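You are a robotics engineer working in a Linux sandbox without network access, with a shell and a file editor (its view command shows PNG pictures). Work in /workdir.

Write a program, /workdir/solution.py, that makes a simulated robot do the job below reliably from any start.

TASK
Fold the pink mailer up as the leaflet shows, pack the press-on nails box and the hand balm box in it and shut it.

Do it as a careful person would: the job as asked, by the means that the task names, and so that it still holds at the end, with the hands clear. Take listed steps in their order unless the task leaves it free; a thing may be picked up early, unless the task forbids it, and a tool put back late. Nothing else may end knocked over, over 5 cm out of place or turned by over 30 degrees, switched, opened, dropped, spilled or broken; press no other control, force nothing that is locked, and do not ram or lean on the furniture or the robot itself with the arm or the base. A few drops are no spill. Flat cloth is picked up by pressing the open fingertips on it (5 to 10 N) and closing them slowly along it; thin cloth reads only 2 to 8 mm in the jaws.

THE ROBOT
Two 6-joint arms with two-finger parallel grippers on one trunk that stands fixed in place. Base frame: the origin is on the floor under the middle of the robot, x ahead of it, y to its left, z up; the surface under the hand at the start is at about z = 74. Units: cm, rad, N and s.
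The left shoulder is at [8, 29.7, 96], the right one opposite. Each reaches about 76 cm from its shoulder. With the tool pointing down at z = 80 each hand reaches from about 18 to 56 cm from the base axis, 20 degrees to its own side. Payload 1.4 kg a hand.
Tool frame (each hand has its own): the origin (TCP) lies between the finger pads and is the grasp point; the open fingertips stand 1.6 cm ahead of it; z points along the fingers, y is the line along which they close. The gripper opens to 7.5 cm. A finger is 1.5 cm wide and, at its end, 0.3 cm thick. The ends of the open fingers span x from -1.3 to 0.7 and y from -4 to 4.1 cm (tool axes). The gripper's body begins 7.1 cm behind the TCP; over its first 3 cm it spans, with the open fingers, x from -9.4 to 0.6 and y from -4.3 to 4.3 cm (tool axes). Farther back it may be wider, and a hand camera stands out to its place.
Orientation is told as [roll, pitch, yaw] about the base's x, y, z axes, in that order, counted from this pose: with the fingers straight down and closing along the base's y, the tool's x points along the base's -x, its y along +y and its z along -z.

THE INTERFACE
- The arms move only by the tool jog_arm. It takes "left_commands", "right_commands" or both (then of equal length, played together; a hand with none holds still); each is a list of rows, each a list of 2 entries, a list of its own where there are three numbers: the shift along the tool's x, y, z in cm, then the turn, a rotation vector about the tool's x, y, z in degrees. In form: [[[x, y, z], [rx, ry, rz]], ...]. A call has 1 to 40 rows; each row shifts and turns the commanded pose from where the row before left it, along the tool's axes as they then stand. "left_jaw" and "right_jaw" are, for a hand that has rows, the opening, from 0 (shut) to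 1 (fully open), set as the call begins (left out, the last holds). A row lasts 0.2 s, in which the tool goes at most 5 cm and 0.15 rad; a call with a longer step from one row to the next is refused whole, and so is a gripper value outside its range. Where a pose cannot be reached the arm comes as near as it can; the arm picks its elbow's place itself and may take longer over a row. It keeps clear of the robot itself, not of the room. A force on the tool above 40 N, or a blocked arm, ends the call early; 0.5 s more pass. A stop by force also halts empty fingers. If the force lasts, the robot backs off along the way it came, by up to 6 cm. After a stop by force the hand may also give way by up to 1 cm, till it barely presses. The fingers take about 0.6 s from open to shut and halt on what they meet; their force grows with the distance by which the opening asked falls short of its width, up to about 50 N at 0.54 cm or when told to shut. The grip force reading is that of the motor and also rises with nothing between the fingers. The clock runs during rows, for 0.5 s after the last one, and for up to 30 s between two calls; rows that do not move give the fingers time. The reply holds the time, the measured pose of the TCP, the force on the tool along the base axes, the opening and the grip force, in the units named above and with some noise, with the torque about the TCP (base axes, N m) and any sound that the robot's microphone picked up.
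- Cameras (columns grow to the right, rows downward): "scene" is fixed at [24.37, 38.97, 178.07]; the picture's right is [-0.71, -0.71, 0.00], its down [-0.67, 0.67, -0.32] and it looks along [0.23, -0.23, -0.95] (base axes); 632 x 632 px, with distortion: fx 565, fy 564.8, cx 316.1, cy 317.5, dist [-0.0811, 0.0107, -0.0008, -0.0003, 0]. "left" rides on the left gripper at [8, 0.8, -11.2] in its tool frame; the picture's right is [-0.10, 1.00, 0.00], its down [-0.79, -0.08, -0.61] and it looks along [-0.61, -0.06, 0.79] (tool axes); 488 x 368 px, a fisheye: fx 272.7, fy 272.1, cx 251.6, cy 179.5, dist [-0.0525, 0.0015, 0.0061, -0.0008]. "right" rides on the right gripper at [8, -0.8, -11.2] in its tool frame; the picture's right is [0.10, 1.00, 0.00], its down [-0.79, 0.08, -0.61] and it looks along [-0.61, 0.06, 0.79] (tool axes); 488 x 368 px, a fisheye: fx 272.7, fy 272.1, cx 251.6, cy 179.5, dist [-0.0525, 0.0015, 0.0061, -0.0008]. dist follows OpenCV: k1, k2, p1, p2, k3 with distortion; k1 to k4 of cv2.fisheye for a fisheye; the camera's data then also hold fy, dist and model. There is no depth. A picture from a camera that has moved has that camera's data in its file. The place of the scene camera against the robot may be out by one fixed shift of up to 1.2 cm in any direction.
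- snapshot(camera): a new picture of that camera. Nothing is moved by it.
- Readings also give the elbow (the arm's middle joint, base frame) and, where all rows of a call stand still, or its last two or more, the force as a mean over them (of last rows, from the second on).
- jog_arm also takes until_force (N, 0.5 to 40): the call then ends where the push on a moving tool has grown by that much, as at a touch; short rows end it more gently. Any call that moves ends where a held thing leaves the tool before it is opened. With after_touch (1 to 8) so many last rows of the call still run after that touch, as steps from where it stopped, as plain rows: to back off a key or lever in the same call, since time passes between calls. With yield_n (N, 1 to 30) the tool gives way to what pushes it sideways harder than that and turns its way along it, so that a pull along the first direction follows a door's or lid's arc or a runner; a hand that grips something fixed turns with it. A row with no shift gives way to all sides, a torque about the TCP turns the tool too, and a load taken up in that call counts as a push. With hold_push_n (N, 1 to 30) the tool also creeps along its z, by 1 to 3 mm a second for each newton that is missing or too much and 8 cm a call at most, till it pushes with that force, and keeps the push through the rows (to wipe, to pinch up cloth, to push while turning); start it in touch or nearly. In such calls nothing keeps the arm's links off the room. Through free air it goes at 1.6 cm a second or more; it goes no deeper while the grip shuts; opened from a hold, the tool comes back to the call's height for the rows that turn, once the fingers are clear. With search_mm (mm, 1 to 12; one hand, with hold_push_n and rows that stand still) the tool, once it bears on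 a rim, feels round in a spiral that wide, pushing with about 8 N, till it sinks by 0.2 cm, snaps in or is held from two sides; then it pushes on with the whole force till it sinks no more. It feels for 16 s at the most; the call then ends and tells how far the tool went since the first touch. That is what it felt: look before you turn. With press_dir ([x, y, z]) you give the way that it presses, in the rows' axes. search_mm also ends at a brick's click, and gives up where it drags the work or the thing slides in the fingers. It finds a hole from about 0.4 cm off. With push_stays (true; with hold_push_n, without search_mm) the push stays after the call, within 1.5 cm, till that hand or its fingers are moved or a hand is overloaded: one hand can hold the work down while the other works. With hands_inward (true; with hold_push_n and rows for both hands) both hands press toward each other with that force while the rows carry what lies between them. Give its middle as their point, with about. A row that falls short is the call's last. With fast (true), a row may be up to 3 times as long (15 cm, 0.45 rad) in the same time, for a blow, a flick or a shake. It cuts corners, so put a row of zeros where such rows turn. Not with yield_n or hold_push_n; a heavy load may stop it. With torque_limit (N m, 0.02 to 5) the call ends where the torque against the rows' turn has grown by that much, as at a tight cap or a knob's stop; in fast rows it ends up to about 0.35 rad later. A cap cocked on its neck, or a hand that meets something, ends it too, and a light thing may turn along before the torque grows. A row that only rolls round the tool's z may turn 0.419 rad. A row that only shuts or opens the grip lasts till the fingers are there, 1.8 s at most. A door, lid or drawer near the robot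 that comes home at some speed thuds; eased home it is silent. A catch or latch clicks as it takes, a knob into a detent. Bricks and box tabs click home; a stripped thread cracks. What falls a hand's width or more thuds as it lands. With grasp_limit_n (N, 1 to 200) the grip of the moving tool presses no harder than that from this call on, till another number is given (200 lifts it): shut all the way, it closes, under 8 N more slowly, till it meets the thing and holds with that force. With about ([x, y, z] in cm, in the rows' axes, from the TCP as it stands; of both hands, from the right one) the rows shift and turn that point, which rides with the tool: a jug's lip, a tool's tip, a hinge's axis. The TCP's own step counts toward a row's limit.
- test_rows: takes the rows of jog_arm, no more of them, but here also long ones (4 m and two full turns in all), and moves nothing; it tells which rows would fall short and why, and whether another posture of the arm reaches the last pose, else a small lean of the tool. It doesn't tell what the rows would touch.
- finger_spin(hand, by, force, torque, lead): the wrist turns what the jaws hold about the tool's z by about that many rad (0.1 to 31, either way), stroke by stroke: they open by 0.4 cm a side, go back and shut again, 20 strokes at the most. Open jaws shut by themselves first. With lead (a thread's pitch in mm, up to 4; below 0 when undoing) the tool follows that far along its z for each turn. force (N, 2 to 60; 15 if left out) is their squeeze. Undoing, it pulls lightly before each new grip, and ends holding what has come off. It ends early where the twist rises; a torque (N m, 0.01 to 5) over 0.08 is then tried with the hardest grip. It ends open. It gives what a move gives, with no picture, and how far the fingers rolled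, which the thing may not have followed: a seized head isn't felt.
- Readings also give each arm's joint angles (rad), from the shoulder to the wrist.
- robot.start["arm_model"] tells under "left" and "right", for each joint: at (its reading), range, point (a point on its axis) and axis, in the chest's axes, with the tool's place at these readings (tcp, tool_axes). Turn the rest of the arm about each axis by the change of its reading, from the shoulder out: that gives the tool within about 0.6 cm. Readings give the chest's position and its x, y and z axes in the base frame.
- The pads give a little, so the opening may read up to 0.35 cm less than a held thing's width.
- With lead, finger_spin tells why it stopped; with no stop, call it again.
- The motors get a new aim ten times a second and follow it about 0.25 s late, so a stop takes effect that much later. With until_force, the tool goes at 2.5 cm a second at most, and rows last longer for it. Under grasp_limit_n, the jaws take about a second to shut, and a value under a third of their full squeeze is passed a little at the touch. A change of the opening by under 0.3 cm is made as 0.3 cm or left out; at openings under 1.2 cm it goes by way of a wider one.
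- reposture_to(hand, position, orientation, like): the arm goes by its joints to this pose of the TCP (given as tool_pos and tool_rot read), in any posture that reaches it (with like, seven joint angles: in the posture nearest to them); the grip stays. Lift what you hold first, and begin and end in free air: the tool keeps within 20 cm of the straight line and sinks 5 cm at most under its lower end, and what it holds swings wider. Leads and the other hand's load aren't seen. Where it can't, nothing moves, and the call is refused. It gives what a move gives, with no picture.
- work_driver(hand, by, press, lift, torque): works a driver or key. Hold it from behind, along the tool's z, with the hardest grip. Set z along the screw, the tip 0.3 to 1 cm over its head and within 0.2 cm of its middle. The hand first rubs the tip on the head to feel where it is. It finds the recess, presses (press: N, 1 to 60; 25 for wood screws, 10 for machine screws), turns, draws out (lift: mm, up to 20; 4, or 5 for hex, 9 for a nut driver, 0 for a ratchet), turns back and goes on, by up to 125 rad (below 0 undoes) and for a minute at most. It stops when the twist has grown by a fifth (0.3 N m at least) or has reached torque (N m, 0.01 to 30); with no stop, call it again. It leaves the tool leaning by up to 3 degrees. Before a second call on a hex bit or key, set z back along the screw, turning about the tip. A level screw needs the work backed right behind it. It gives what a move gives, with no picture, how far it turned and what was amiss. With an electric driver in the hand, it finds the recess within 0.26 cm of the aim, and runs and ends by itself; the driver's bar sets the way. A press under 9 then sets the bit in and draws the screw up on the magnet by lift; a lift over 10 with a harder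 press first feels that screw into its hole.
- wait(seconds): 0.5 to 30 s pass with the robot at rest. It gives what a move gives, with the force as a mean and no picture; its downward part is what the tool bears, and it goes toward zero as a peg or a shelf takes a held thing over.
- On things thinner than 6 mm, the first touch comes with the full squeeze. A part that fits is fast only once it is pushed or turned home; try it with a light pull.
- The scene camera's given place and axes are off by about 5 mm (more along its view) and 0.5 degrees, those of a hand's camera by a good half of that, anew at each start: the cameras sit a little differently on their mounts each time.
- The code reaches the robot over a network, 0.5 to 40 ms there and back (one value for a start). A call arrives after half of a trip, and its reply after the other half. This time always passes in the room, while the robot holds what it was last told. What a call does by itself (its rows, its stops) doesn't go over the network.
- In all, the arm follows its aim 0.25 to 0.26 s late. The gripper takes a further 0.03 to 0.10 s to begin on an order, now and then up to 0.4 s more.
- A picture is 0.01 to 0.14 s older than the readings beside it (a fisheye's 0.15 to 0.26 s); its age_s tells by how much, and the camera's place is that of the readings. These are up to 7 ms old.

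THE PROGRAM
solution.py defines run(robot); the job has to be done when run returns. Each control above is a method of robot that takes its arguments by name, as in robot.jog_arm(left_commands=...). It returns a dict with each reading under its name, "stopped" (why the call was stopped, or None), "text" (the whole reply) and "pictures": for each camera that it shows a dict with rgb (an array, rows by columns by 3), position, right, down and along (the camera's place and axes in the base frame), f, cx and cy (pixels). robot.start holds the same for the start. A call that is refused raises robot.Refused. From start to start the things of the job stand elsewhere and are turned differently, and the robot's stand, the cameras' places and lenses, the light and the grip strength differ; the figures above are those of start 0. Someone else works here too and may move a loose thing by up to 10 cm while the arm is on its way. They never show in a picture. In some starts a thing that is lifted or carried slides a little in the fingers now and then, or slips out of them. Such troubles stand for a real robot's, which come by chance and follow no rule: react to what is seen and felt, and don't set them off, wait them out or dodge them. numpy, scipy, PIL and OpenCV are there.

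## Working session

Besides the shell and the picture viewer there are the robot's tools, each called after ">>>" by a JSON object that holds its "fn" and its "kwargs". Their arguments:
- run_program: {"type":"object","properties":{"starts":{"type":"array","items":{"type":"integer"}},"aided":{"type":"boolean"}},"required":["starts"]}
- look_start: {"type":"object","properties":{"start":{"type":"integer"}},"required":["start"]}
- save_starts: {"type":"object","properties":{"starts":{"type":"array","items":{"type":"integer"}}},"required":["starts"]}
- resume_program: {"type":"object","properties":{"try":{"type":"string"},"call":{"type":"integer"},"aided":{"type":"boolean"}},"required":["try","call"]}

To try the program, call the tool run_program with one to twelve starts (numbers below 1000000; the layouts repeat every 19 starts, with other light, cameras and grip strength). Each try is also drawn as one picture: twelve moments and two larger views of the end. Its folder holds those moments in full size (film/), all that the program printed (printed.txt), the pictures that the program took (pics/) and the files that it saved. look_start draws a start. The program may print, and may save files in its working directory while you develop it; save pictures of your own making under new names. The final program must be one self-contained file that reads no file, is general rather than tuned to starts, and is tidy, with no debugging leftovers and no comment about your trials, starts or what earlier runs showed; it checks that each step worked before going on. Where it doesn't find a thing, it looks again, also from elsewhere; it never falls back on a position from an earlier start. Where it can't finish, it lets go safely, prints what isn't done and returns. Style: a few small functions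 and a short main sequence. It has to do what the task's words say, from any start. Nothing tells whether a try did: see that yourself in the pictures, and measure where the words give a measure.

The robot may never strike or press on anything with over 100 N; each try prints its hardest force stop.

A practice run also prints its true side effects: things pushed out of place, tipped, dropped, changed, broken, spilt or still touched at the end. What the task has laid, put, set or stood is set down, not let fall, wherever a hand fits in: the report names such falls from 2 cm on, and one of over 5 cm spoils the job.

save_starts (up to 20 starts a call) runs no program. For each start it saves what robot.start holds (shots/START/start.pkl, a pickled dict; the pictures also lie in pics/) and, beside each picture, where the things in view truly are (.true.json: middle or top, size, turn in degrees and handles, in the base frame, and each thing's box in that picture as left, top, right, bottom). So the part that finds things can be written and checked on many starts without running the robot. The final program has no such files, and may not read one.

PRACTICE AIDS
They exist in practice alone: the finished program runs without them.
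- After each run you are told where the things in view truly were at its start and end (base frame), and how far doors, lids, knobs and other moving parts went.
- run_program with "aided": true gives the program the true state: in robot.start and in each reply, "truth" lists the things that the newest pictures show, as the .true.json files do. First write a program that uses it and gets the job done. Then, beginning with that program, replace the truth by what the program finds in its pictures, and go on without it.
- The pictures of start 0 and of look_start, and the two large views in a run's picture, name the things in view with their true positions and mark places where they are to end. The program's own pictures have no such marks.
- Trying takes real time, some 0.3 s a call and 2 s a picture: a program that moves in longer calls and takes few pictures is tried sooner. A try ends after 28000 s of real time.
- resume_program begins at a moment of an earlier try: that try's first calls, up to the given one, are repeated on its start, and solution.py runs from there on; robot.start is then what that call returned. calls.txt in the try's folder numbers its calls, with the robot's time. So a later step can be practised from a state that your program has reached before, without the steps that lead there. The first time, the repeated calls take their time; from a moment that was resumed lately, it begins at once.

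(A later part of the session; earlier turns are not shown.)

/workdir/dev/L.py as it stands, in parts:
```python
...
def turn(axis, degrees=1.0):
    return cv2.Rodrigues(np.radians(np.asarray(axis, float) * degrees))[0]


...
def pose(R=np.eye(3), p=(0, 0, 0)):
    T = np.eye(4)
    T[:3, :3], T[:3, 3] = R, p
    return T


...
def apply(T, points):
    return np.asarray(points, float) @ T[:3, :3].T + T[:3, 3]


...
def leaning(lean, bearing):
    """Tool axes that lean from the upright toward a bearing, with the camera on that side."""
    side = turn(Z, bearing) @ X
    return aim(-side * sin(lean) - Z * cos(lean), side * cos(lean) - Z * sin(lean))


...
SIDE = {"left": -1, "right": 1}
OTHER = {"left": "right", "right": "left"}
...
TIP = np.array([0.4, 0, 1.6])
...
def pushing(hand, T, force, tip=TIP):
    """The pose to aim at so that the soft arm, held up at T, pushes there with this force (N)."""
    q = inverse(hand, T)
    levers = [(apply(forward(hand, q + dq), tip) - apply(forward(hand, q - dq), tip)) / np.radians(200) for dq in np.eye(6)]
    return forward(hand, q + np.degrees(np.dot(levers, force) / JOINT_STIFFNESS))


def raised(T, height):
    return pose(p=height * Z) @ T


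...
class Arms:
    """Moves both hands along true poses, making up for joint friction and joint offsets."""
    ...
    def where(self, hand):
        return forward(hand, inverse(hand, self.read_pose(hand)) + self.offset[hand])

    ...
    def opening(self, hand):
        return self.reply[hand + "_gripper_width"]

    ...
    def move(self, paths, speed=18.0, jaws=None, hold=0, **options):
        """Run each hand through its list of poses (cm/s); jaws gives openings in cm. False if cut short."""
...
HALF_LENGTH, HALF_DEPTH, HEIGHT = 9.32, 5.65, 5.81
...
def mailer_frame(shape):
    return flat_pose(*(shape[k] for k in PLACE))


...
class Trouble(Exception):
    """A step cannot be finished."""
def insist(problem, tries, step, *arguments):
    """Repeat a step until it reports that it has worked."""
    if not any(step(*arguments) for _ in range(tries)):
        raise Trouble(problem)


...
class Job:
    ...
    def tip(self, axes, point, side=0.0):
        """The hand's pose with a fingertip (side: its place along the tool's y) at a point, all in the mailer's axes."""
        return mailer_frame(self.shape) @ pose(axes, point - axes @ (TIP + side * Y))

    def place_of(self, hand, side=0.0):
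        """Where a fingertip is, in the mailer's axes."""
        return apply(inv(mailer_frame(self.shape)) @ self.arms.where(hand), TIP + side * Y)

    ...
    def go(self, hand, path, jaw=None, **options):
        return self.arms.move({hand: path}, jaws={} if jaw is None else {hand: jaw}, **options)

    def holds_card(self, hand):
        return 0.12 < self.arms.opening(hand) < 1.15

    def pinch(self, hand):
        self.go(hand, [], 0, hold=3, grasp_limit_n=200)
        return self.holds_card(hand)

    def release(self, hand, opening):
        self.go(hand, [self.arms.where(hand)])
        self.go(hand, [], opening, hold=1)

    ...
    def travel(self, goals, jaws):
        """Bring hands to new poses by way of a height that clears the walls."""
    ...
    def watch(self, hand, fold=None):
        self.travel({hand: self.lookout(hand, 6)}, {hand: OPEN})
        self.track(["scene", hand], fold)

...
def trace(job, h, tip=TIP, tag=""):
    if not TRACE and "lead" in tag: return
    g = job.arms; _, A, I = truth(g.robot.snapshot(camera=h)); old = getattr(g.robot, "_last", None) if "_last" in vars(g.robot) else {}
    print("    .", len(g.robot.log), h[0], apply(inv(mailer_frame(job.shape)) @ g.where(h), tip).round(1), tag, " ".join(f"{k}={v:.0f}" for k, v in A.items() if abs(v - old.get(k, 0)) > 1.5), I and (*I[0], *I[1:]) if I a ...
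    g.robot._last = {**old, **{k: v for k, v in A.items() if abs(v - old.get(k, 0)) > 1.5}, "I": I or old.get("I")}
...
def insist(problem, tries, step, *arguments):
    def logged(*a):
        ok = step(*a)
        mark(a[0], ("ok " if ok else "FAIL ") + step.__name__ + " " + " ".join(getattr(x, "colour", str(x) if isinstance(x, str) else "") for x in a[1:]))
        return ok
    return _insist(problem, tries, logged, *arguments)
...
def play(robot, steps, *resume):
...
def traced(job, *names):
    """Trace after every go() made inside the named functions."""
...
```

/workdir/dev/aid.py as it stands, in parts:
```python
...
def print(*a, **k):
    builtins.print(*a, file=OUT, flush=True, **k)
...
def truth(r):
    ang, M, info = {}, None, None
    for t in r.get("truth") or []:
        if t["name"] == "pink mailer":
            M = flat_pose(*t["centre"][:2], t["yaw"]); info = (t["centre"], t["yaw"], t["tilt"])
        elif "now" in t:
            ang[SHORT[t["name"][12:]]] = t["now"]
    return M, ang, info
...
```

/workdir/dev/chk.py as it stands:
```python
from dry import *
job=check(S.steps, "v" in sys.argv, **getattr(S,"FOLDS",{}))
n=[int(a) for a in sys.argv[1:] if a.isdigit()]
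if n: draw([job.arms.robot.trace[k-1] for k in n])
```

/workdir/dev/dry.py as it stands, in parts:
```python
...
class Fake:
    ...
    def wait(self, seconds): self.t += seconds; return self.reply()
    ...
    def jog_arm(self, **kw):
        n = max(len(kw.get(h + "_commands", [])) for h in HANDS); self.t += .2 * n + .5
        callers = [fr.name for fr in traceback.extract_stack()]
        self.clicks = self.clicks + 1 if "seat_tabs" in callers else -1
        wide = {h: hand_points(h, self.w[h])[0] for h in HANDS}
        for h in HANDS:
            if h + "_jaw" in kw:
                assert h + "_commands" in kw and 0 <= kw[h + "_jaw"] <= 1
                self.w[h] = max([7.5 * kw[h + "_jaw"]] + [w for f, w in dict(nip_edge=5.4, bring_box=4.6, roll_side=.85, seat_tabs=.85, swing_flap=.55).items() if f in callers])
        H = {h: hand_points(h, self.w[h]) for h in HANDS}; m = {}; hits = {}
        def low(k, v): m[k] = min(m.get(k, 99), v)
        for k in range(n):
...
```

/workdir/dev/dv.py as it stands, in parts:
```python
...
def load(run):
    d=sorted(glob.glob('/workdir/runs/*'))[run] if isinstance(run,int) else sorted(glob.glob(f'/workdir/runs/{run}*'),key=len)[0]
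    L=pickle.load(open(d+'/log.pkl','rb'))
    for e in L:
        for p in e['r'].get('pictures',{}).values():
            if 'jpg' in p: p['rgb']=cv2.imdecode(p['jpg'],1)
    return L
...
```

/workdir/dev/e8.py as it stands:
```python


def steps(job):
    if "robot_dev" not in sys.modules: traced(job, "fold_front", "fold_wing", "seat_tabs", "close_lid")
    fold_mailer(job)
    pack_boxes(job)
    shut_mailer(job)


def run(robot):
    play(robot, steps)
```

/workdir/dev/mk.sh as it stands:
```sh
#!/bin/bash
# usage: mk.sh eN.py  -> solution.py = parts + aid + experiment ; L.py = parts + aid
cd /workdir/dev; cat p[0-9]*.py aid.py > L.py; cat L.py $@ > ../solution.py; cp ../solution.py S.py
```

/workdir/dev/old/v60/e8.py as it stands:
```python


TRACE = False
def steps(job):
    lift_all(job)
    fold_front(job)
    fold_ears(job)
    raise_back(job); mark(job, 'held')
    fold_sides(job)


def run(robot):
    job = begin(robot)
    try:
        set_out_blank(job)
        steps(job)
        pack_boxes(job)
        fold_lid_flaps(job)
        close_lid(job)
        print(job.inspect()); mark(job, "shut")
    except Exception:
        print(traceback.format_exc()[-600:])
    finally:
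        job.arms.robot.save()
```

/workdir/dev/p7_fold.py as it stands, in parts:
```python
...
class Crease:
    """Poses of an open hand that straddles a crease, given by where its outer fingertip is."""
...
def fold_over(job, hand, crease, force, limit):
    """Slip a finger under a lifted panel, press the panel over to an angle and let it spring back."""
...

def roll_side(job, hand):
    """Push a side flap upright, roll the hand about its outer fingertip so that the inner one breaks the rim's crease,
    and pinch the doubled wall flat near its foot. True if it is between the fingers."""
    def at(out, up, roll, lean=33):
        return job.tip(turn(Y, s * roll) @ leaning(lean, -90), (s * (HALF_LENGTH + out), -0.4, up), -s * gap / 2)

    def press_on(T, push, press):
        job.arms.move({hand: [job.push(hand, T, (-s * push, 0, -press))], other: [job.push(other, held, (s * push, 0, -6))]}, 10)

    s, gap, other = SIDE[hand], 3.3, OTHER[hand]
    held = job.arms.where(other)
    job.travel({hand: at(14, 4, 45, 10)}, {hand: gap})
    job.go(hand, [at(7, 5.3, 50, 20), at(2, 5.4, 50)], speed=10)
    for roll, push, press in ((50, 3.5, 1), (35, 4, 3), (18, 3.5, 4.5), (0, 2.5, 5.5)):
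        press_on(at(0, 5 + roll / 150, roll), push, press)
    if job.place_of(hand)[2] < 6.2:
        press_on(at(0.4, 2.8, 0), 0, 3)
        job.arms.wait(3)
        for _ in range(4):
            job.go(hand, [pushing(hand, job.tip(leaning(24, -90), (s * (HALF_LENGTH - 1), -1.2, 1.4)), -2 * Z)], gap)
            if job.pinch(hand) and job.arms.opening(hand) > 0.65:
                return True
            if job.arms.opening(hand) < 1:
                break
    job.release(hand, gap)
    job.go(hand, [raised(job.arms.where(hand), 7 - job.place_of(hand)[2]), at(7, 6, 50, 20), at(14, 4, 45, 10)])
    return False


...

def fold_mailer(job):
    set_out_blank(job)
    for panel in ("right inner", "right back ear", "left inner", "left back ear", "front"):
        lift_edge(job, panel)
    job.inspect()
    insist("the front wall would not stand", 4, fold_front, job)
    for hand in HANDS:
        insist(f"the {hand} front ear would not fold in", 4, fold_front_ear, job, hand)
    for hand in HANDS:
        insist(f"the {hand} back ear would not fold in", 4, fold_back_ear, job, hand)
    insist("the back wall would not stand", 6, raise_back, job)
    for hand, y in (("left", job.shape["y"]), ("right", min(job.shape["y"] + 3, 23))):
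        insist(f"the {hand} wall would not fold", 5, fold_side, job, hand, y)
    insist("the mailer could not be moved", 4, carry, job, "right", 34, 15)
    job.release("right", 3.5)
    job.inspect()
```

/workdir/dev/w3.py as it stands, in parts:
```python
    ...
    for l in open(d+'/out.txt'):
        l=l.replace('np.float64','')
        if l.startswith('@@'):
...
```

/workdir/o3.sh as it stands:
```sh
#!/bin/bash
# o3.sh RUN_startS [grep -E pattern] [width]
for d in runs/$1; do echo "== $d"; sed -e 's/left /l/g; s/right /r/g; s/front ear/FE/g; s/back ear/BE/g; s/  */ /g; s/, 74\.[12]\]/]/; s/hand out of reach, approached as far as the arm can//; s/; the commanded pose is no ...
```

```bash
cd /workdir; ./o3.sh '067_start6' . 150 | sed 's/np.float64//g'
```

```text
== runs/067_start6
 . 306 l [-9.2 -0.8 1.3] w0.9 Lo=90 Li=115 LF=90 RF=91 Lt=65 RB=91 LB=90 Ri=12 F=92 B=90 (39.0, 10.4, 74.1, -86.0, 0)
 . 308 l [-9.2 -1. 1.1] w0.94 
 . 310 l [-9.1 -1.2 0.8] w0.92 
 . 312 l [-9.2 -1.3 0.4] w0.92 (38.9, 10.4, 74.1, -86.0, 0)
 . 314 l [-9.1 -0.9 0.6] w0.83 
 . 316 l [-9.2 -0.9 0.6] w0.83 
 . 318 l [-9.7 -0.9 0.6] w2.03 Li=112 Lt=61 
 . 320 l [-9.4 -0.6 2.2] w2.03 Lt=56 (39.0, 10.4, 74.1, -86.0, 0)
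 . 322 l [-9. -0.6 2.3] w0.83 Li=119 Lt=60 (39.0, 10.3, 74.2, -86.0, 0)
 . 324 l [-9.1 -0.5 2.3] w0.85 
 . 326 l [-9.2 -1. 2. ] w0.85 (39.0, 10.3, 74.1, -86.0, 0)
 . 328 l [-9.3 -1.5 1.6] w0.85 
 . 330 l [-9.3 -1.6 1.6] w0.85 
 . 332 l [-9. -0.6 2.2] w0.83 
 . 334 l [-9.1 -0.6 2.3] w0.88 (39.0, 10.3, 74.2, -86.0, 0)
 . 336 l [-9. -0.8 2.1] w0.88 (38.9, 10.3, 74.1, -85.0, 0)
 . 338 l [-9. -1. 1.9] w0.9 
 . 340 l [-9.2 -1.1 1.4] w0.92 
 . 342 l [-9. -0.7 1.6] w0.83 
 . 344 l [-9. -0.8 1.6] w0.85 
 . 346 l [-9.1 -1.4 1.2] w0.85 
 . 348 l [-9.1 -1.6 1.1] w0.85 
 . 350 l [-9.2 -1.8 0.9] w0.85 
!! call 351 None [('l', "row 1 (row 1: the arm would meet the robot's body; short by 1.2 cm and 0.035 rad)")]
 . 353 l [-9. -0.8 1.5] w0.85 
 . 355 l [-8.9 -0.8 1.5] w0.83 
 . 357 l [-9. -0.9 1.5] w0.88 
 . 359 l [-8.9 -1. 1.2] w0.92 
 . 361 l [-9. -1.2 0.9] w0.92 
 . 363 l [-9. -1.4 0.4] w0.92 
 . 365 l [-8.9 -1. 0.6] w0.83 Lt=62 
 . 367 l [-9. -1. 0.6] w0.85 Li=118 
 . 369 l [-9.3 -1.1 0.5] w2.03 Li=113 Lt=59 
 . 371 l [-9.3 -1.2 1.5] w2.03 Lt=56 
 . 373 l [-8.9 -1.2 1.5] w0.83 Li=120 Lt=59 (38.9, 10.2, 74.2, -85.0, 0)
 . 375 l [-8.9 -1.4 1.4] w0.85 (38.9, 10.2, 74.1, -85.0, 0)
 . 377 l [-9. -2.1 0.9] w0.86 
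 . 379 l [-9.1 -2.2 0.8] w0.85 
!! call 380 None [('l', "row 1 (row 1: the arm would meet the robot's body; short by 1.5 cm and 0.052 rad)")]
 . 382 l [-8.9 -1.3 1.4] w0.85 
!! call 383 None [('l', "row 7 (row 7: the arm would meet the robot's body; short by 1.5 cm and 0.052 rad)")]
 . 385 l [-9. -1.3 1.4] w0.85 Li=119 Lt=61 
 . 387 l [-8.8 -1.3 1.4] w0.83 
@@ 387 t=429.0 FAIL seat_tabs l| est 38.6 9.7 -87.3 Lo=39 Li=14 LF=99 RF=99 Lt=0 RB=102 LB=102 B=90 | true ([38.9, 10.2], -85.0, 0) F=92 B=90 Lo=90 Lt
TROUBLE tabs
```

```bash
cd /workdir/dev; python3 - <<'EOF'
s=open('p7_fold.py').read()
a=s.index('def roll_side'); b=s.index('def fold_mailer')
s=s[:a]+'''def pinch_wall(job, hand):
    """Pinch a doubled side wall flat near its foot. True if it is between the fingers."""
    for _ in range(4):
        job.go(hand, [pushing(hand, job.tip(leaning(24, -90), (SIDE[hand] * (HALF_LENGTH - 1), -1.2, 1.4)), -2 * Z)], 3.3)
        if job.pinch(hand):
            break
    return job.holds_card(hand) and job.arms.opening(hand) > 0.65


def seat_tabs(job, hand):
    """Ease the pinch on a doubled wall and draw it down. True once its tabs have clicked into their slots."""
    start = job.arms.where(hand)
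    job.go(hand, [start], 0, hold=1, grasp_limit_n=7.9)
    for press in (9, 13, 17, 21):
        if "click" not in job.arms.heard:
            job.go(hand, [pushing(hand, start, -press * Z)], speed=8)
    job.go(hand, [pose(start[:3, :3], job.arms.where(hand)[:3, 3])], 0, grasp_limit_n=200)
    return "click" in job.arms.heard


def roll_side(job, hand):
    """Push a side flap upright, roll the hand about its outer fingertip so that the inner one folds the flap's top half in,
    and lock that. A rim that stays too steep for the tabs to reach their slots is pressed down. True once it is locked."""
    def at(out, up, roll, lean=33):
        return job.tip(turn(Y, s * roll) @ leaning(lean, -90), (s * (HALF_LENGTH + out), -0.4, up), -s * gap / 2)

    def press_on(T, push, press):
        job.arms.move({hand: [job.push(hand, T, (-s * push, 0, -press))], other: [job.push(other, held, (s * push, 0, -6))]}, 10)

    s, gap, other = SIDE[hand], 3.3, OTHER[hand]
    held, job.arms.heard = job.arms.where(other), ""
    job.travel({hand: at(14, 4, 45, 10)}, {hand: gap})
    job.go(hand, [at(7, 5.3, 50, 20), at(2, 5.4, 50)], speed=10)
    for roll, push, press in ((50, 3.5, 1), (35, 4, 3), (18, 3.5, 4.5), (0, 2.5, 5.5)):
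        press_on(at(0, 5 + roll / 150, roll), push, press)
    for _ in range(4 if job.place_of(hand)[2] < 6.2 else 0):
        press_on(at(0.4, 2.8, 0), 0, 3)
        job.arms.wait(3)
        if not pinch_wall(job, hand):
            break
        if seat_tabs(job, hand):
            return True
        job.release(hand, gap)
        for up, roll, press in ((3.5, 0, 0), (3.8, 55, 0), (2.7, 55, 10), (2.7, 55, 22), (3, 40, 2)):
            press_on(at(0, up, roll, 24), 3, press)
    job.release(hand, gap)
    job.go(hand, [raised(job.arms.where(hand), 7 - job.place_of(hand)[2]), at(7, 6, 50, 20), at(14, 4, 45, 10)])
    return False


def fold_side(job, hand, y):
    outer, other = hand + " outer", OTHER[hand]
    insist("the mailer could not be moved", 4, carry, job, other, 38.5, y)
    if job.shape[outer] < 25:
        fold_over(job, hand, Crease(job, outer, (10, 28), 35, 4), 1, 94)
        job.watch(hand, outer)
    if job.shape[outer] < 25 or not roll_side(job, hand):
        return False
    job.shape.update({f"{hand} {panel}": 90 for panel in ("outer", "rim", "inner", "front ear", "back ear")}, front=90, back=90)
    job.release(other, 3.5)
    return True


'''+s[b:]
open('p7_fold.py','w').write(s)
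EOF
cat > e10.py <<'EOF'


def rim_test(job, hand):
    def at(out, up, roll, lean=33):
        return job.tip(turn(Y, s * roll) @ leaning(lean, -90), (s * (HALF_LENGTH + out), -0.4, up), -s * gap / 2)

    def press_on(T, push, press):
        job.arms.move({hand: [job.push(hand, T, (-s * push, 0, -press))], other: [job.push(other, held, (s * push, 0, -6))]}, 10)
        W = inv(mailer_frame(job.shape)) @ job.arms.where(hand)
        trace(job, hand, TIP - s * gap / 2 * Y, f"roll {np.degrees(np.arctan2(-s*W[0,2],-W[2,2])):.0f} P{press}")

    s, gap, other = SIDE[hand], 3.3, OTHER[hand]
    held, job.arms.heard = job.arms.where(other), ""
    for _ in range(2):
        if seat_tabs(job, hand):
            return True
        job.release(hand, gap)
        for up, roll, press in ((3.5, 0, 0), (3.8, 55, 0), (2.7, 55, 10), (2.7, 55, 22), (3, 40, 2)):
            press_on(at(0, up, roll, 24), 3, press)
        press_on(at(0.4, 2.8, 0), 0, 3)
        job.arms.wait(3)
        if not pinch_wall(job, hand):
            return False
    return seat_tabs(job, hand)


def steps(job):
    traced(job, "pinch_wall")
    insist("tabs", 1, rim_test, job, "left")


def run(robot):
    play(robot, steps, "066_start6", 304)
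EOF
sed -n 90,200p dry.py; sed -i 's/self.clicks = self.clicks + 1 if "seat_tabs" in callers else -1/self.clicks = self.clicks + ("seat_tabs" in callers) if "roll_side" in callers else -7/' dry.py
./mk.sh e8.py; python3 chk.py | grep -E "plate|J[0-9]|hands|table|time|Error|roll_side"
```

```text
        R.room[k] = min(R.room.get(k, 99), room.min() - 10 * norm((forward(h, q) - T)[:3, 3])); return old(h, T)
    job.arms.command = command
    job.arms.where = lambda h: UNPUSH.get(job.arms.goal[h].round(3).tobytes(), job.arms.goal[h])
    def see_box(job, box, camera):
        inside = norm((job.arms.goal["right"] - mailer_frame(job.shape))[:2, 3]) < 4
        box.frame = mailer_frame(job.shape) if inside else flat_pose(*getattr(S, "BOXES", dict(purple=(57, -14.2, 16), green=(54.5, -5.2, 16)))[box.colour], 74.8); return True
    S.see_box = see_box
    def track(cameras, f=None):
        if 1:
            if f == "back" and job.shape[f] > 77: job.shape[f] = 84
        return 1.0
    job.track = track
    S.set_out_blank = S.settle_blank = lambda *a: 0
    S.trace = S.mark = S.show = S.probe = lambda *a, **k: 0
    S.state = lambda *a, **k: (None, {})
    for h, s in SIDE.items(): job.arms.reposture(h, job.lookout(h))
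    R.seen, R.nominal, R.name = {}, False, ""
    return job
def draw(items, eyes=((-60, 0, 20), (0, -60, 12), (0.1, 0, 60)), path="/workdir/v/a.png", scale=8, size=(400, 300), centre=(0, 3, 6)):
    """items: list of (T dict, w dict, shape); orthographic views from base-frame directions."""
    rows = []
    for T, w, shape in items:
        ims = []
        for e in eyes:
            f = unit(e); r = unit(np.cross(Z, f)); u = np.cross(f, r); c = apply(mailer_frame(shape), centre)
            px = lambda P: np.round(np.c_[(P - c) @ r * scale + size[0] / 2, size[1] / 2 - (P - c) @ u * scale]).astype(np.int32)
            im = np.full((size[1], size[0], 3), 255, np.uint8)
            for h in T:
                for x, y in px(apply(T[h], hand_points(h, w[h])[0])): cv2.circle(im, (int(x), int(y)), 1, (220, 160, 100) if h == "left" else (120, 200, 120), -1)
            for n, F in panel_frames(shape).items():
                if n: cv2.polylines(im, [px(apply(F, EDGES[n]))], True, (120, 0, 220), 1, cv2.LINE_AA)
            ims.append(im)
        rows.append(np.hstack(ims))
    cv2.imwrite(path, np.vstack(rows))

REPORT = {}; UNPUSH = {}; LAG = S.JOINT_LAG
ALL = dict(a=(37.5, 9, -89), b=(35, 23, -91), c=(38, 16, -84), d=(36, 11, -84), e=(33.5, 15, -90), f=(35, 16.5, -86), g=(32, 13.5, -94))
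def check(program, verbose=False, spots=getattr(S, "SPOTS", "abcd"), **folds):
    real, loud = S.pushing, S.print; S.print = lambda *a, **k: None
    for name in spots:
        for nominal in (False, True):
            S.JOINT_LAG = LAG * (not nominal)
            S.pushing = (lambda h, T, *a: T) if nominal else lambda h, T, *a: (P := real(h, T, *a), UNPUSH.update({P.round(3).tobytes(): T}))[0]
            job = dry(ALL[name], verbose, **folds); job.arms.robot.nominal, job.arms.robot.name = nominal, name; job.arms.robot.save = lambda: 0
            program(job)
    S.pushing, S.print = real, loud
    for (where, k), rec in REPORT.items():
        if len(rec) > 1: print(f"#{rec.pop('#')} {where}({k})", " ".join(f"{key}={v[0]}{v[1]}" for key, v in rec.items()))
    print("time", round(job.arms.robot.t)); REPORT.clear()
    return job
#269 stands:2>inspect:1>travel:7(1) hands=1.5a
#293 fold_front_ear:2>swing_flap:16>travel:8(1) lJ6=9.2b
#295 fold_front_ear:2>swing_flap:16>travel:9(1) lJ6=9.2b
#500 fold_back_ear:5>fold_over:11(2) hands=2.1b
#767 roll_side:14>press_on:1(1) L>left inner:fing=2.8d1 L>left inner:body=0.0d1
#786 roll_side:20>seat_tabs:3(1) L>left front ear:fing=1.7d1
#789 roll_side:20>seat_tabs:6(1) L>left front ear:fing=1.7d0
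#795 roll_side:20>seat_tabs:7(1) L>left front ear:fing=1.7d0
#796 roll_side:22>release:1(1) L>left front ear:fing=1.7d0
#800 roll_side:24>press_on:1(1) L>left inner:fing=2.8d7 L>left inner:body=1.7d1 L>left outer:fing=2.2b0 L>left rim:fing=0.3d1
#825 roll_side:16>press_on:1(2) L>left inner:fing=2.8d1 L>left inner:body=1.2d1
#833 roll_side:20>seat_tabs:3(2) L>left front ear:fing=1.7d1
#836 roll_side:20>seat_tabs:6(2) L>left front ear:fing=1.7d0
#840 roll_side:20>seat_tabs:7(2) L>left front ear:fing=1.7d0
#933 roll_side:14>press_on:1(2) L>left rim:fing=0.2d2 R>right inner:fing=2.8d1 R>right inner:body=0.4d0
#944 roll_side:16>press_on:1(3) L>left rim:fing=0.2d1
#952 roll_side:20>seat_tabs:3(3) R>right front ear:fing=1.7b1
#955 roll_side:20>seat_tabs:6(3) R>right front ear:fing=1.7b0
#964 roll_side:20>seat_tabs:7(3) R>right front ear:fing=1.7b0
#965 roll_side:22>release:1(2) R>right front ear:fing=1.7b0
#970 roll_side:24>press_on:1(2) L>left rim:fing=0.2d7 R>lid:fing=4.5d0 R>right wing:fing=2.4d0 R>right inner:fing=2.8d7 R>right inner:body=1.2d7 R>right rim:fing=0.3d7 R>right outer:fing=2.0d0
#1001 roll_side:16>press_on:1(4) L>left rim:fing=0.2d5 R>right inner:fing=2.8d0 R>right wing:fing=1.6d1 R>right inner:body=1.2d1
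#1009 roll_side:20>seat_tabs:3(4) R>right front ear:fing=1.7b1
#1012 roll_side:20>seat_tabs:6(4) R>right front ear:fing=1.7b0
#1019 roll_side:20>seat_tabs:7(4) R>right front ear:fing=1.7b0
#1248 fold_wing:2>swing_flap:23(1) lJ6=9.7a
time 530
```

```bash
cd /workdir/dev; sed -i 's/press_on(at(0, up, roll, 24), 3, press)/press_on(at(0, up, roll, 33 - roll \/ 6), 3, press)/' p7_fold.py e10.py; ./mk.sh e8.py; python3 chk.py | grep -E "plate|J[0-9]|hands|table|time|Error|roll_side:24"; ./mk.sh e10.py
```

```text
#269 stands:2>inspect:1>travel:7(1) hands=1.5a
#293 fold_front_ear:2>swing_flap:16>travel:8(1) lJ6=9.2b
#295 fold_front_ear:2>swing_flap:16>travel:9(1) lJ6=9.2b
#500 fold_back_ear:5>fold_over:11(2) hands=2.1b
#800 roll_side:24>press_on:1(1) L>left inner:fing=2.8d7 L>left inner:body=1.7d1 L>left outer:fing=2.2b0 L>left rim:fing=0.3d7
#970 roll_side:24>press_on:1(2) L>left rim:fing=0.2d7 R>right inner:fing=2.8d7 R>right wing:fing=0.9d2 R>right inner:body=1.8d1 R>right rim:fing=0.3d7 R>right outer:fing=2.0d0
#1249 fold_wing:2>swing_flap:23(1) lJ6=9.7a
time 531
```

>>> {"fn": "resume_program", "kwargs": {"try": "066_start6", "call": 304, "aided": true}}

```text
start 6: the program ran to its end; ended at 448 s after 64 calls; force stops 0; side effects: none; picture: runs/068_start6/film.png
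truly, at the start (base frame, cm): pink mailer middle [26.3, 16.2, 74.1], turned -90.0 degrees; press-on nails box middle [53.8, -13.5, 75.6], turned 135.0 degrees; pink mailer inside top [26.7, 16.2, 74.3], turned -90.0 degrees; hand balm box middle [47.2, -20.0, 75.6], turned 135.0 degrees; guest towel middle [23.6, -39.0, 76.1], its own corners [[19.2, -34.2, 74.3], [25.2, -40.5, 74.6], [31.5, -49.0, 74.6], [28.8, -28.4, 74.5]], 35% lying open; pink mailer back wall middle [34.9, 16.2, 74.1], turned to -0.0 degrees (shut 90.0, open 0.0); pink mailer right back ear middle [34.7, 4.7, 74.1], turned to 0.0 degrees (shut 90.0, open 0.0); pink mailer right outer wall middle [26.3, 4.0, 74.1], turned to -0.0 degrees (shut 90.0, open 0.0); pink mailer front wall middle [17.8, 16.2, 74.1], turned to 0.0 degrees (shut 90.0, open 0.0); pink mailer lid middle [43.2, 16.2, 74.1], turned to -0.0 degrees (shut 90.0, open 0.0); pink mailer right wall top middle [26.3, 0.7, 74.1], turned to 0.0 degrees (shut 90.0, open 0.0); pink mailer left back ear middle [34.7, 27.7, 74.1], turned to 0.0 degrees (shut 90.0, open 0.0); pink mailer left outer wall middle [26.3, 28.5, 74.1], turned to -0.0 degrees (shut 90.0, open 0.0); pink mailer right front ear middle [17.9, 4.7, 74.1], turned to -0.0 degrees (shut 90.0, open 0.0); pink mailer right lid wing middle [43.4, 5.9, 74.1], turned to 0.0 degrees (shut 90.0, open 0.0); pink mailer right inner wall middle [26.3, -2.5, 74.1], turned to 0.0 degrees (shut 90.0, open 0.0)
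truly, at the end (base frame, cm): pink mailer middle [38.7, 10.6, 74.2], turned -85.0 degrees; press-on nails box middle [53.8, -13.5, 75.6], turned 135.0 degrees; hand balm box middle [47.2, -20.0, 75.6], turned 135.0 degrees; pink mailer left inner wall middle [37.8, 20.9, 80.4], turned to 71.1 degrees (shut 90.0, open 0.0); pink mailer right front ear middle [36.5, 1.4, 76.8], turned to 90.4 degrees (shut 90.0, open 0.0); pink mailer left front ear middle [34.8, 19.3, 76.8], turned to 89.7 degrees (shut 90.0, open 0.0); pink mailer left wall top middle [37.5, 23.5, 79.0], turned to 36.3 degrees (shut 90.0, open 0.0); pink mailer left outer wall middle [37.7, 21.7, 76.4], turned to 51.4 degrees (shut 90.0, open 0.0); pink mailer right outer wall middle [39.8, -1.6, 74.2], turned to 0.5 degrees (shut 90.0, open 0.0); pink mailer front wall middle [33.2, 10.1, 77.0], turned to 91.6 degrees (shut 90.0, open 0.0); pink mailer right back ear middle [45.3, 2.2, 77.9], turned to 90.3 degrees (shut 90.0, open 0.0); pink mailer left back ear middle [43.7, 20.1, 77.9], turned to 89.9 degrees (shut 90.0, open 0.0); pink mailer right wall top middle [40.1, -4.8, 74.2], turned to -0.5 degrees (shut 90.0, open 0.0); pink mailer right inner wall middle [40.4, -7.9, 74.8], turned to 12.3 degrees (shut 90.0, open 0.0); pink mailer back wall middle [46.4, 11.3, 76.2], turned to 45.1 degrees (shut 90.0, open 0.0); pink mailer left lid wing middle [51.4, 22.2, 82.2], turned to -1.0 degrees (shut 90.0, open 0.0)
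truly, parts that move: pink mailer back wall turns from 90 (shut) to 0 (open) degrees: -0 at the start, -0 to 90.1 on the way, 45.1 at the end; pink mailer right back ear turns from 90 (shut) to 0 (open) degrees: 0 at the start, 0 to 91.9 on the way, 90.3 at the end; pink mailer right outer wall turns from 90 (shut) to 0 (open) degrees: -0 at the start, -0 to 3 on the way, 0.5 at the end; pink mailer front wall turns from 90 (shut) to 0 (open) degrees: 0 at the start, 0 to 91.6 on the way, 91.6 at the end; pink mailer lid turns from 90 (shut) to 0 (open) degrees: -0 at the start, -0 to -0 on the way, -0 at the end; pink mailer right wall top turns from 90 (shut) to 0 (open) degrees: 0 at the start, -0.5 to 0 on the way, -0.5 at the end; pink mailer left back ear turns from 90 (shut) to 0 (open) degrees: 0 at the start, 0 to 89.9 on the way, 89.9 at the end; pink mailer left outer wall turns from 90 (shut) to 0 (open) degrees: -0 at the start, -0 to 90.5 on the way, 51.4 at the end
```

```bash
cd /workdir; ./o3.sh '068_start6' . 150 | sed 's/np.float64//g'
```

```text
== runs/068_start6
 . 314 l [-9.6 -1.1 2.7] roll -1 P0 Li=103 Lo=89 LF=90 RF=92 Lt=51 RB=92 Ro=3 F=92 Ri=12 B=90 (38.7, 11.1, 74.7, -85.0, 3)
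 . 316 l [-9.8 -1.2 2. ] roll 50 P0 Lo=85 Lt=36 Ro=1 (38.6, 11.0, 74.2, -84.0, 0)
 . 318 l [-9.8 -1.4 1.8] roll 51 P10 Lt=29 Li=107 
 . 320 l [-9.8 -1.7 1.4] roll 51 P22 (38.7, 10.9, 74.2, -84.0, 0)
!! call 321 stopped in row 5 (lhand): the held thing lthe tool []
 . 323 l [-9.5 -1.1 2.5] roll 39 P2 Lo=88 Lt=42 Li=98 (38.7, 10.7, 74.2, -85.0, 0)
 . 325 l [-9.7 -1. 2.3] roll 0 P3 Li=102 Lt=51 
 . 328 l [-9.7 -1.2 1.2] w3.28 Li=103 
 . 330 l [-9.2 -1.3 1.2] w0.86 Lo=90 Li=121 Lt=59 (38.7, 10.6, 74.2, -85.0, 0)
 . 340 l [-9.5 -0.9 3. ] roll -0 P0 Li=102 Lt=49 Ro=2 (38.8, 11.0, 74.6, -85.0, 2)
 . 342 l [-9.8 -0.7 2.4] roll 51 P0 Lo=84 Lt=36 Li=100 (38.8, 10.9, 74.2, -85.0, 0)
 . 344 l [-9.7 -0.9 2.1] roll 52 P10 Lt=32 Li=102 
 . 346 l [-9.8 -1.2 1.9] roll 52 P22 
!! call 347 stopped in row 5 (lhand): the held thing lthe tool []
 . 349 l [-9.6 -0.7 2.7] roll 39 P2 Lt=42 Lo=87 Li=98 (38.9, 10.8, 74.2, -85.0, 1)
 . 351 l [-9.7 -0.8 2.6] roll 0 P3 Li=105 Lt=47 RF=90 (38.9, 10.7, 74.2, -85.0, 0)
 . 354 l [-9.7 -1. 1.5] w3.13 Li=108 
 . 356 l [-9.2 -1.1 1.4] w0.83 Lo=90 Li=123 Lt=57 (38.9, 10.6, 74.2, -85.0, 0)
@@ 362 t=441.4 FAIL rim_test l| est 38.6 9.7 -87.3 Lo=39 Li=14 LF=99 RF=99 Lt=0 RB=102 B=90 | true ([38.9, 10.6], -85.0, 0) F=92 B=90 Ro=1 Lo=90 Lt=57
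TROUBLE tabs
```

```bash
cd /workdir/dev; python3 - <<'EOF'
s=open('p7_fold.py').read()
a=s.index('def pinch_wall'); b=s.index('def fold_mailer')
s=s[:a]+'''def roll_side(job, hand):
    """Push a side flap upright with the outer fingertip, break the rim's crease with the inner one, roll the hand upright
    and pinch the doubled wall flat near its foot. True if it is between the fingers."""
    def at(out, up, roll, lean=33):
        return job.tip(turn(Y, s * roll) @ leaning(lean, -90), (s * (HALF_LENGTH + out), -0.4, up), -s * gap / 2)

    def press_on(T, push, press):
        job.arms.move({hand: [job.push(hand, T, (-s * push, 0, -press))], other: [job.push(other, held, (s * push, 0, -6))]}, 10)

    s, gap, other = SIDE[hand], 3.3, OTHER[hand]
    held = job.arms.where(other)
    job.travel({hand: at(14, 4, 45, 10)}, {hand: gap})
    job.go(hand, [at(7, 5.3, 50, 20), at(2, 5.4, 50)], speed=10)
    for up, roll, push, press in ((5.35, 50, 3.5, 1), (5.1, 50, 4, 3), (4.1, 54, 3.5, 6), (2.9, 56, 3, 9), (3, 28, 2.5, 6)):
        press_on(at(0, up, roll), push, press)
    if job.place_of(hand)[2] < 5.5:
        press_on(at(0.4, 2.8, 0), 0, 3)
        job.arms.wait(3)
        for _ in range(4):
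            job.go(hand, [pushing(hand, job.tip(leaning(24, -90), (s * (HALF_LENGTH - 1), -1.2, 1.4)), -2 * Z)], gap)
            if job.pinch(hand) and job.arms.opening(hand) > 0.65:
                return True
            if job.arms.opening(hand) < 1:
                break
    job.release(hand, gap)
    job.go(hand, [raised(job.arms.where(hand), 7 - job.place_of(hand)[2]), at(7, 6, 50, 20), at(14, 4, 45, 10)])
    return False


def seat_tabs(job, hand):
    """Ease the pinch on a doubled wall and draw it down. True once its tabs have clicked into their slots."""
    start = job.arms.where(hand)
    for grip in (7.9, 10, 6, 12):
        job.go(hand, [job.arms.where(hand)], 0, hold=1, grasp_limit_n=grip)
        for press in (9, 13, 17, 21):
            job.go(hand, [pushing(hand, start, -press * Z)], speed=8)
            if "click" in job.arms.heard:
                job.go(hand, [pose(start[:3, :3], job.arms.where(hand)[:3, 3])], 0, grasp_limit_n=200)
                return True
        job.release(hand, 2)
        job.go(hand, [start])
        job.pinch(hand)
    return False


def fold_side(job, hand, y):
    outer, other = hand + " outer", OTHER[hand]
    insist("the mailer could not be moved", 4, carry, job, other, 38.5, y)
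    if job.shape[outer] < 25:
        fold_over(job, hand, Crease(job, outer, (10, 28), 35, 4), 1, 94)
        job.watch(hand, outer)
    job.arms.heard = ""
    if job.shape[outer] < 25 or not roll_side(job, hand):
        return False
    if not seat_tabs(job, hand):
        raise Trouble(f"the {hand} wall's tabs would not click home")
    job.shape.update({f"{hand} {panel}": 90 for panel in ("outer", "rim", "inner", "front ear", "back ear")}, front=90, back=90)
    job.release(other, 3.5)
    return True


'''+s[b:]
open('p7_fold.py','w').write(s)
open('aid.py','a').write('''
def traced_roll(job):
    move = job.arms.move
    def wrapped(paths, *a, **k):
        r = move(paths, *a, **k)
        stack = [f.name for f in traceback.extract_stack()]
        if "press_on" in stack or "roll_side" in stack and "pinch" in stack:
            hand = list(paths)[0]; s = SIDE[hand]; W = inv(mailer_frame(job.shape)) @ job.arms.where(hand); p = apply(W, TIP - s * job.arms.opening(hand) / 2 * Y)
            A = truth(job.arms.robot.snapshot(camera=hand))[1]; c = hand[0].upper()
            print(f" ~{s * p[0] - HALF_LENGTH:.1f},{p[2]:.1f}/{np.degrees(np.arctan2(-s*W[0,2],-W[2,2])):.0f}:", *(round(A.get(c + k, -1)) for k in "oti"), end="\\n" if "pinch" in stack else "")
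        return r
    Arms.move = staticmethod(wrapped)
''')
import pickle
L=pickle.load(open('/workdir/runs/066_start6/log.pkl','rb'))
for i in range(288,298): print(i+1,L[i]['tag'],L[i]['name'])
EOF
sed -i 's/self.clicks = self.clicks + ("seat_tabs" in callers) if "roll_side" in callers else -7/self.clicks = self.clicks + 1 if "seat_tabs" in callers else -1/' dry.py
./mk.sh e8.py; python3 chk.py | grep -E "plate|J[0-9]|hands|table|time|Error|roll_side"
```

```text
289 fold_side>fold_over>wrapped jog_arm
290 fold_side>watch>travel jog_arm
291 fold_side>watch>travel jog_arm
292 fold_side>watch>track snapshot
293 fold_side>watch>track snapshot
294 fold_side>roll_side>travel jog_arm
295 fold_side>roll_side>travel jog_arm
296 fold_side>roll_side>wrapped jog_arm
297 fold_side>roll_side>press_on jog_arm
298 fold_side>roll_side>press_on jog_arm
#269 stands:2>inspect:1>travel:7(1) hands=1.5a
#293 fold_front_ear:2>swing_flap:16>travel:8(1) lJ6=9.2b
#295 fold_front_ear:2>swing_flap:16>travel:9(1) lJ6=9.2b
#500 fold_back_ear:5>fold_over:11(2) hands=2.1b
#767 roll_side:14>press_on:1(1) L>left inner:fing=2.8d2 L>left inner:body=1.4c2 L>left rim:fing=0.3d1 L>left outer:fing=2.1d0
#786 roll_side:20>pinch:1(1) L>left front ear:fing=1.7d3
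#888 roll_side:14>press_on:1(2) L>left rim:fing=0.2d3 R>right inner:fing=2.8d2 R>right inner:body=1.0d0 R>right rim:fing=0.3d1 R>right outer:fing=1.9d0
#901 roll_side:16>press_on:1(2) L>left rim:fing=0.2d3
#907 roll_side:20>pinch:1(2) R>right front ear:fing=1.7b3
#1148 fold_wing:2>swing_flap:23(1) lJ6=9.7a
time 495
```

```bash
cd /workdir/dev; sed -i 's/traced(job, "fold_front", "fold_wing", "seat_tabs", "close_lid")/traced(job, "fold_wing", "close_lid"); traced_roll(job)/' e8.py; ./mk.sh e8.py
```

```text
(no output)
```

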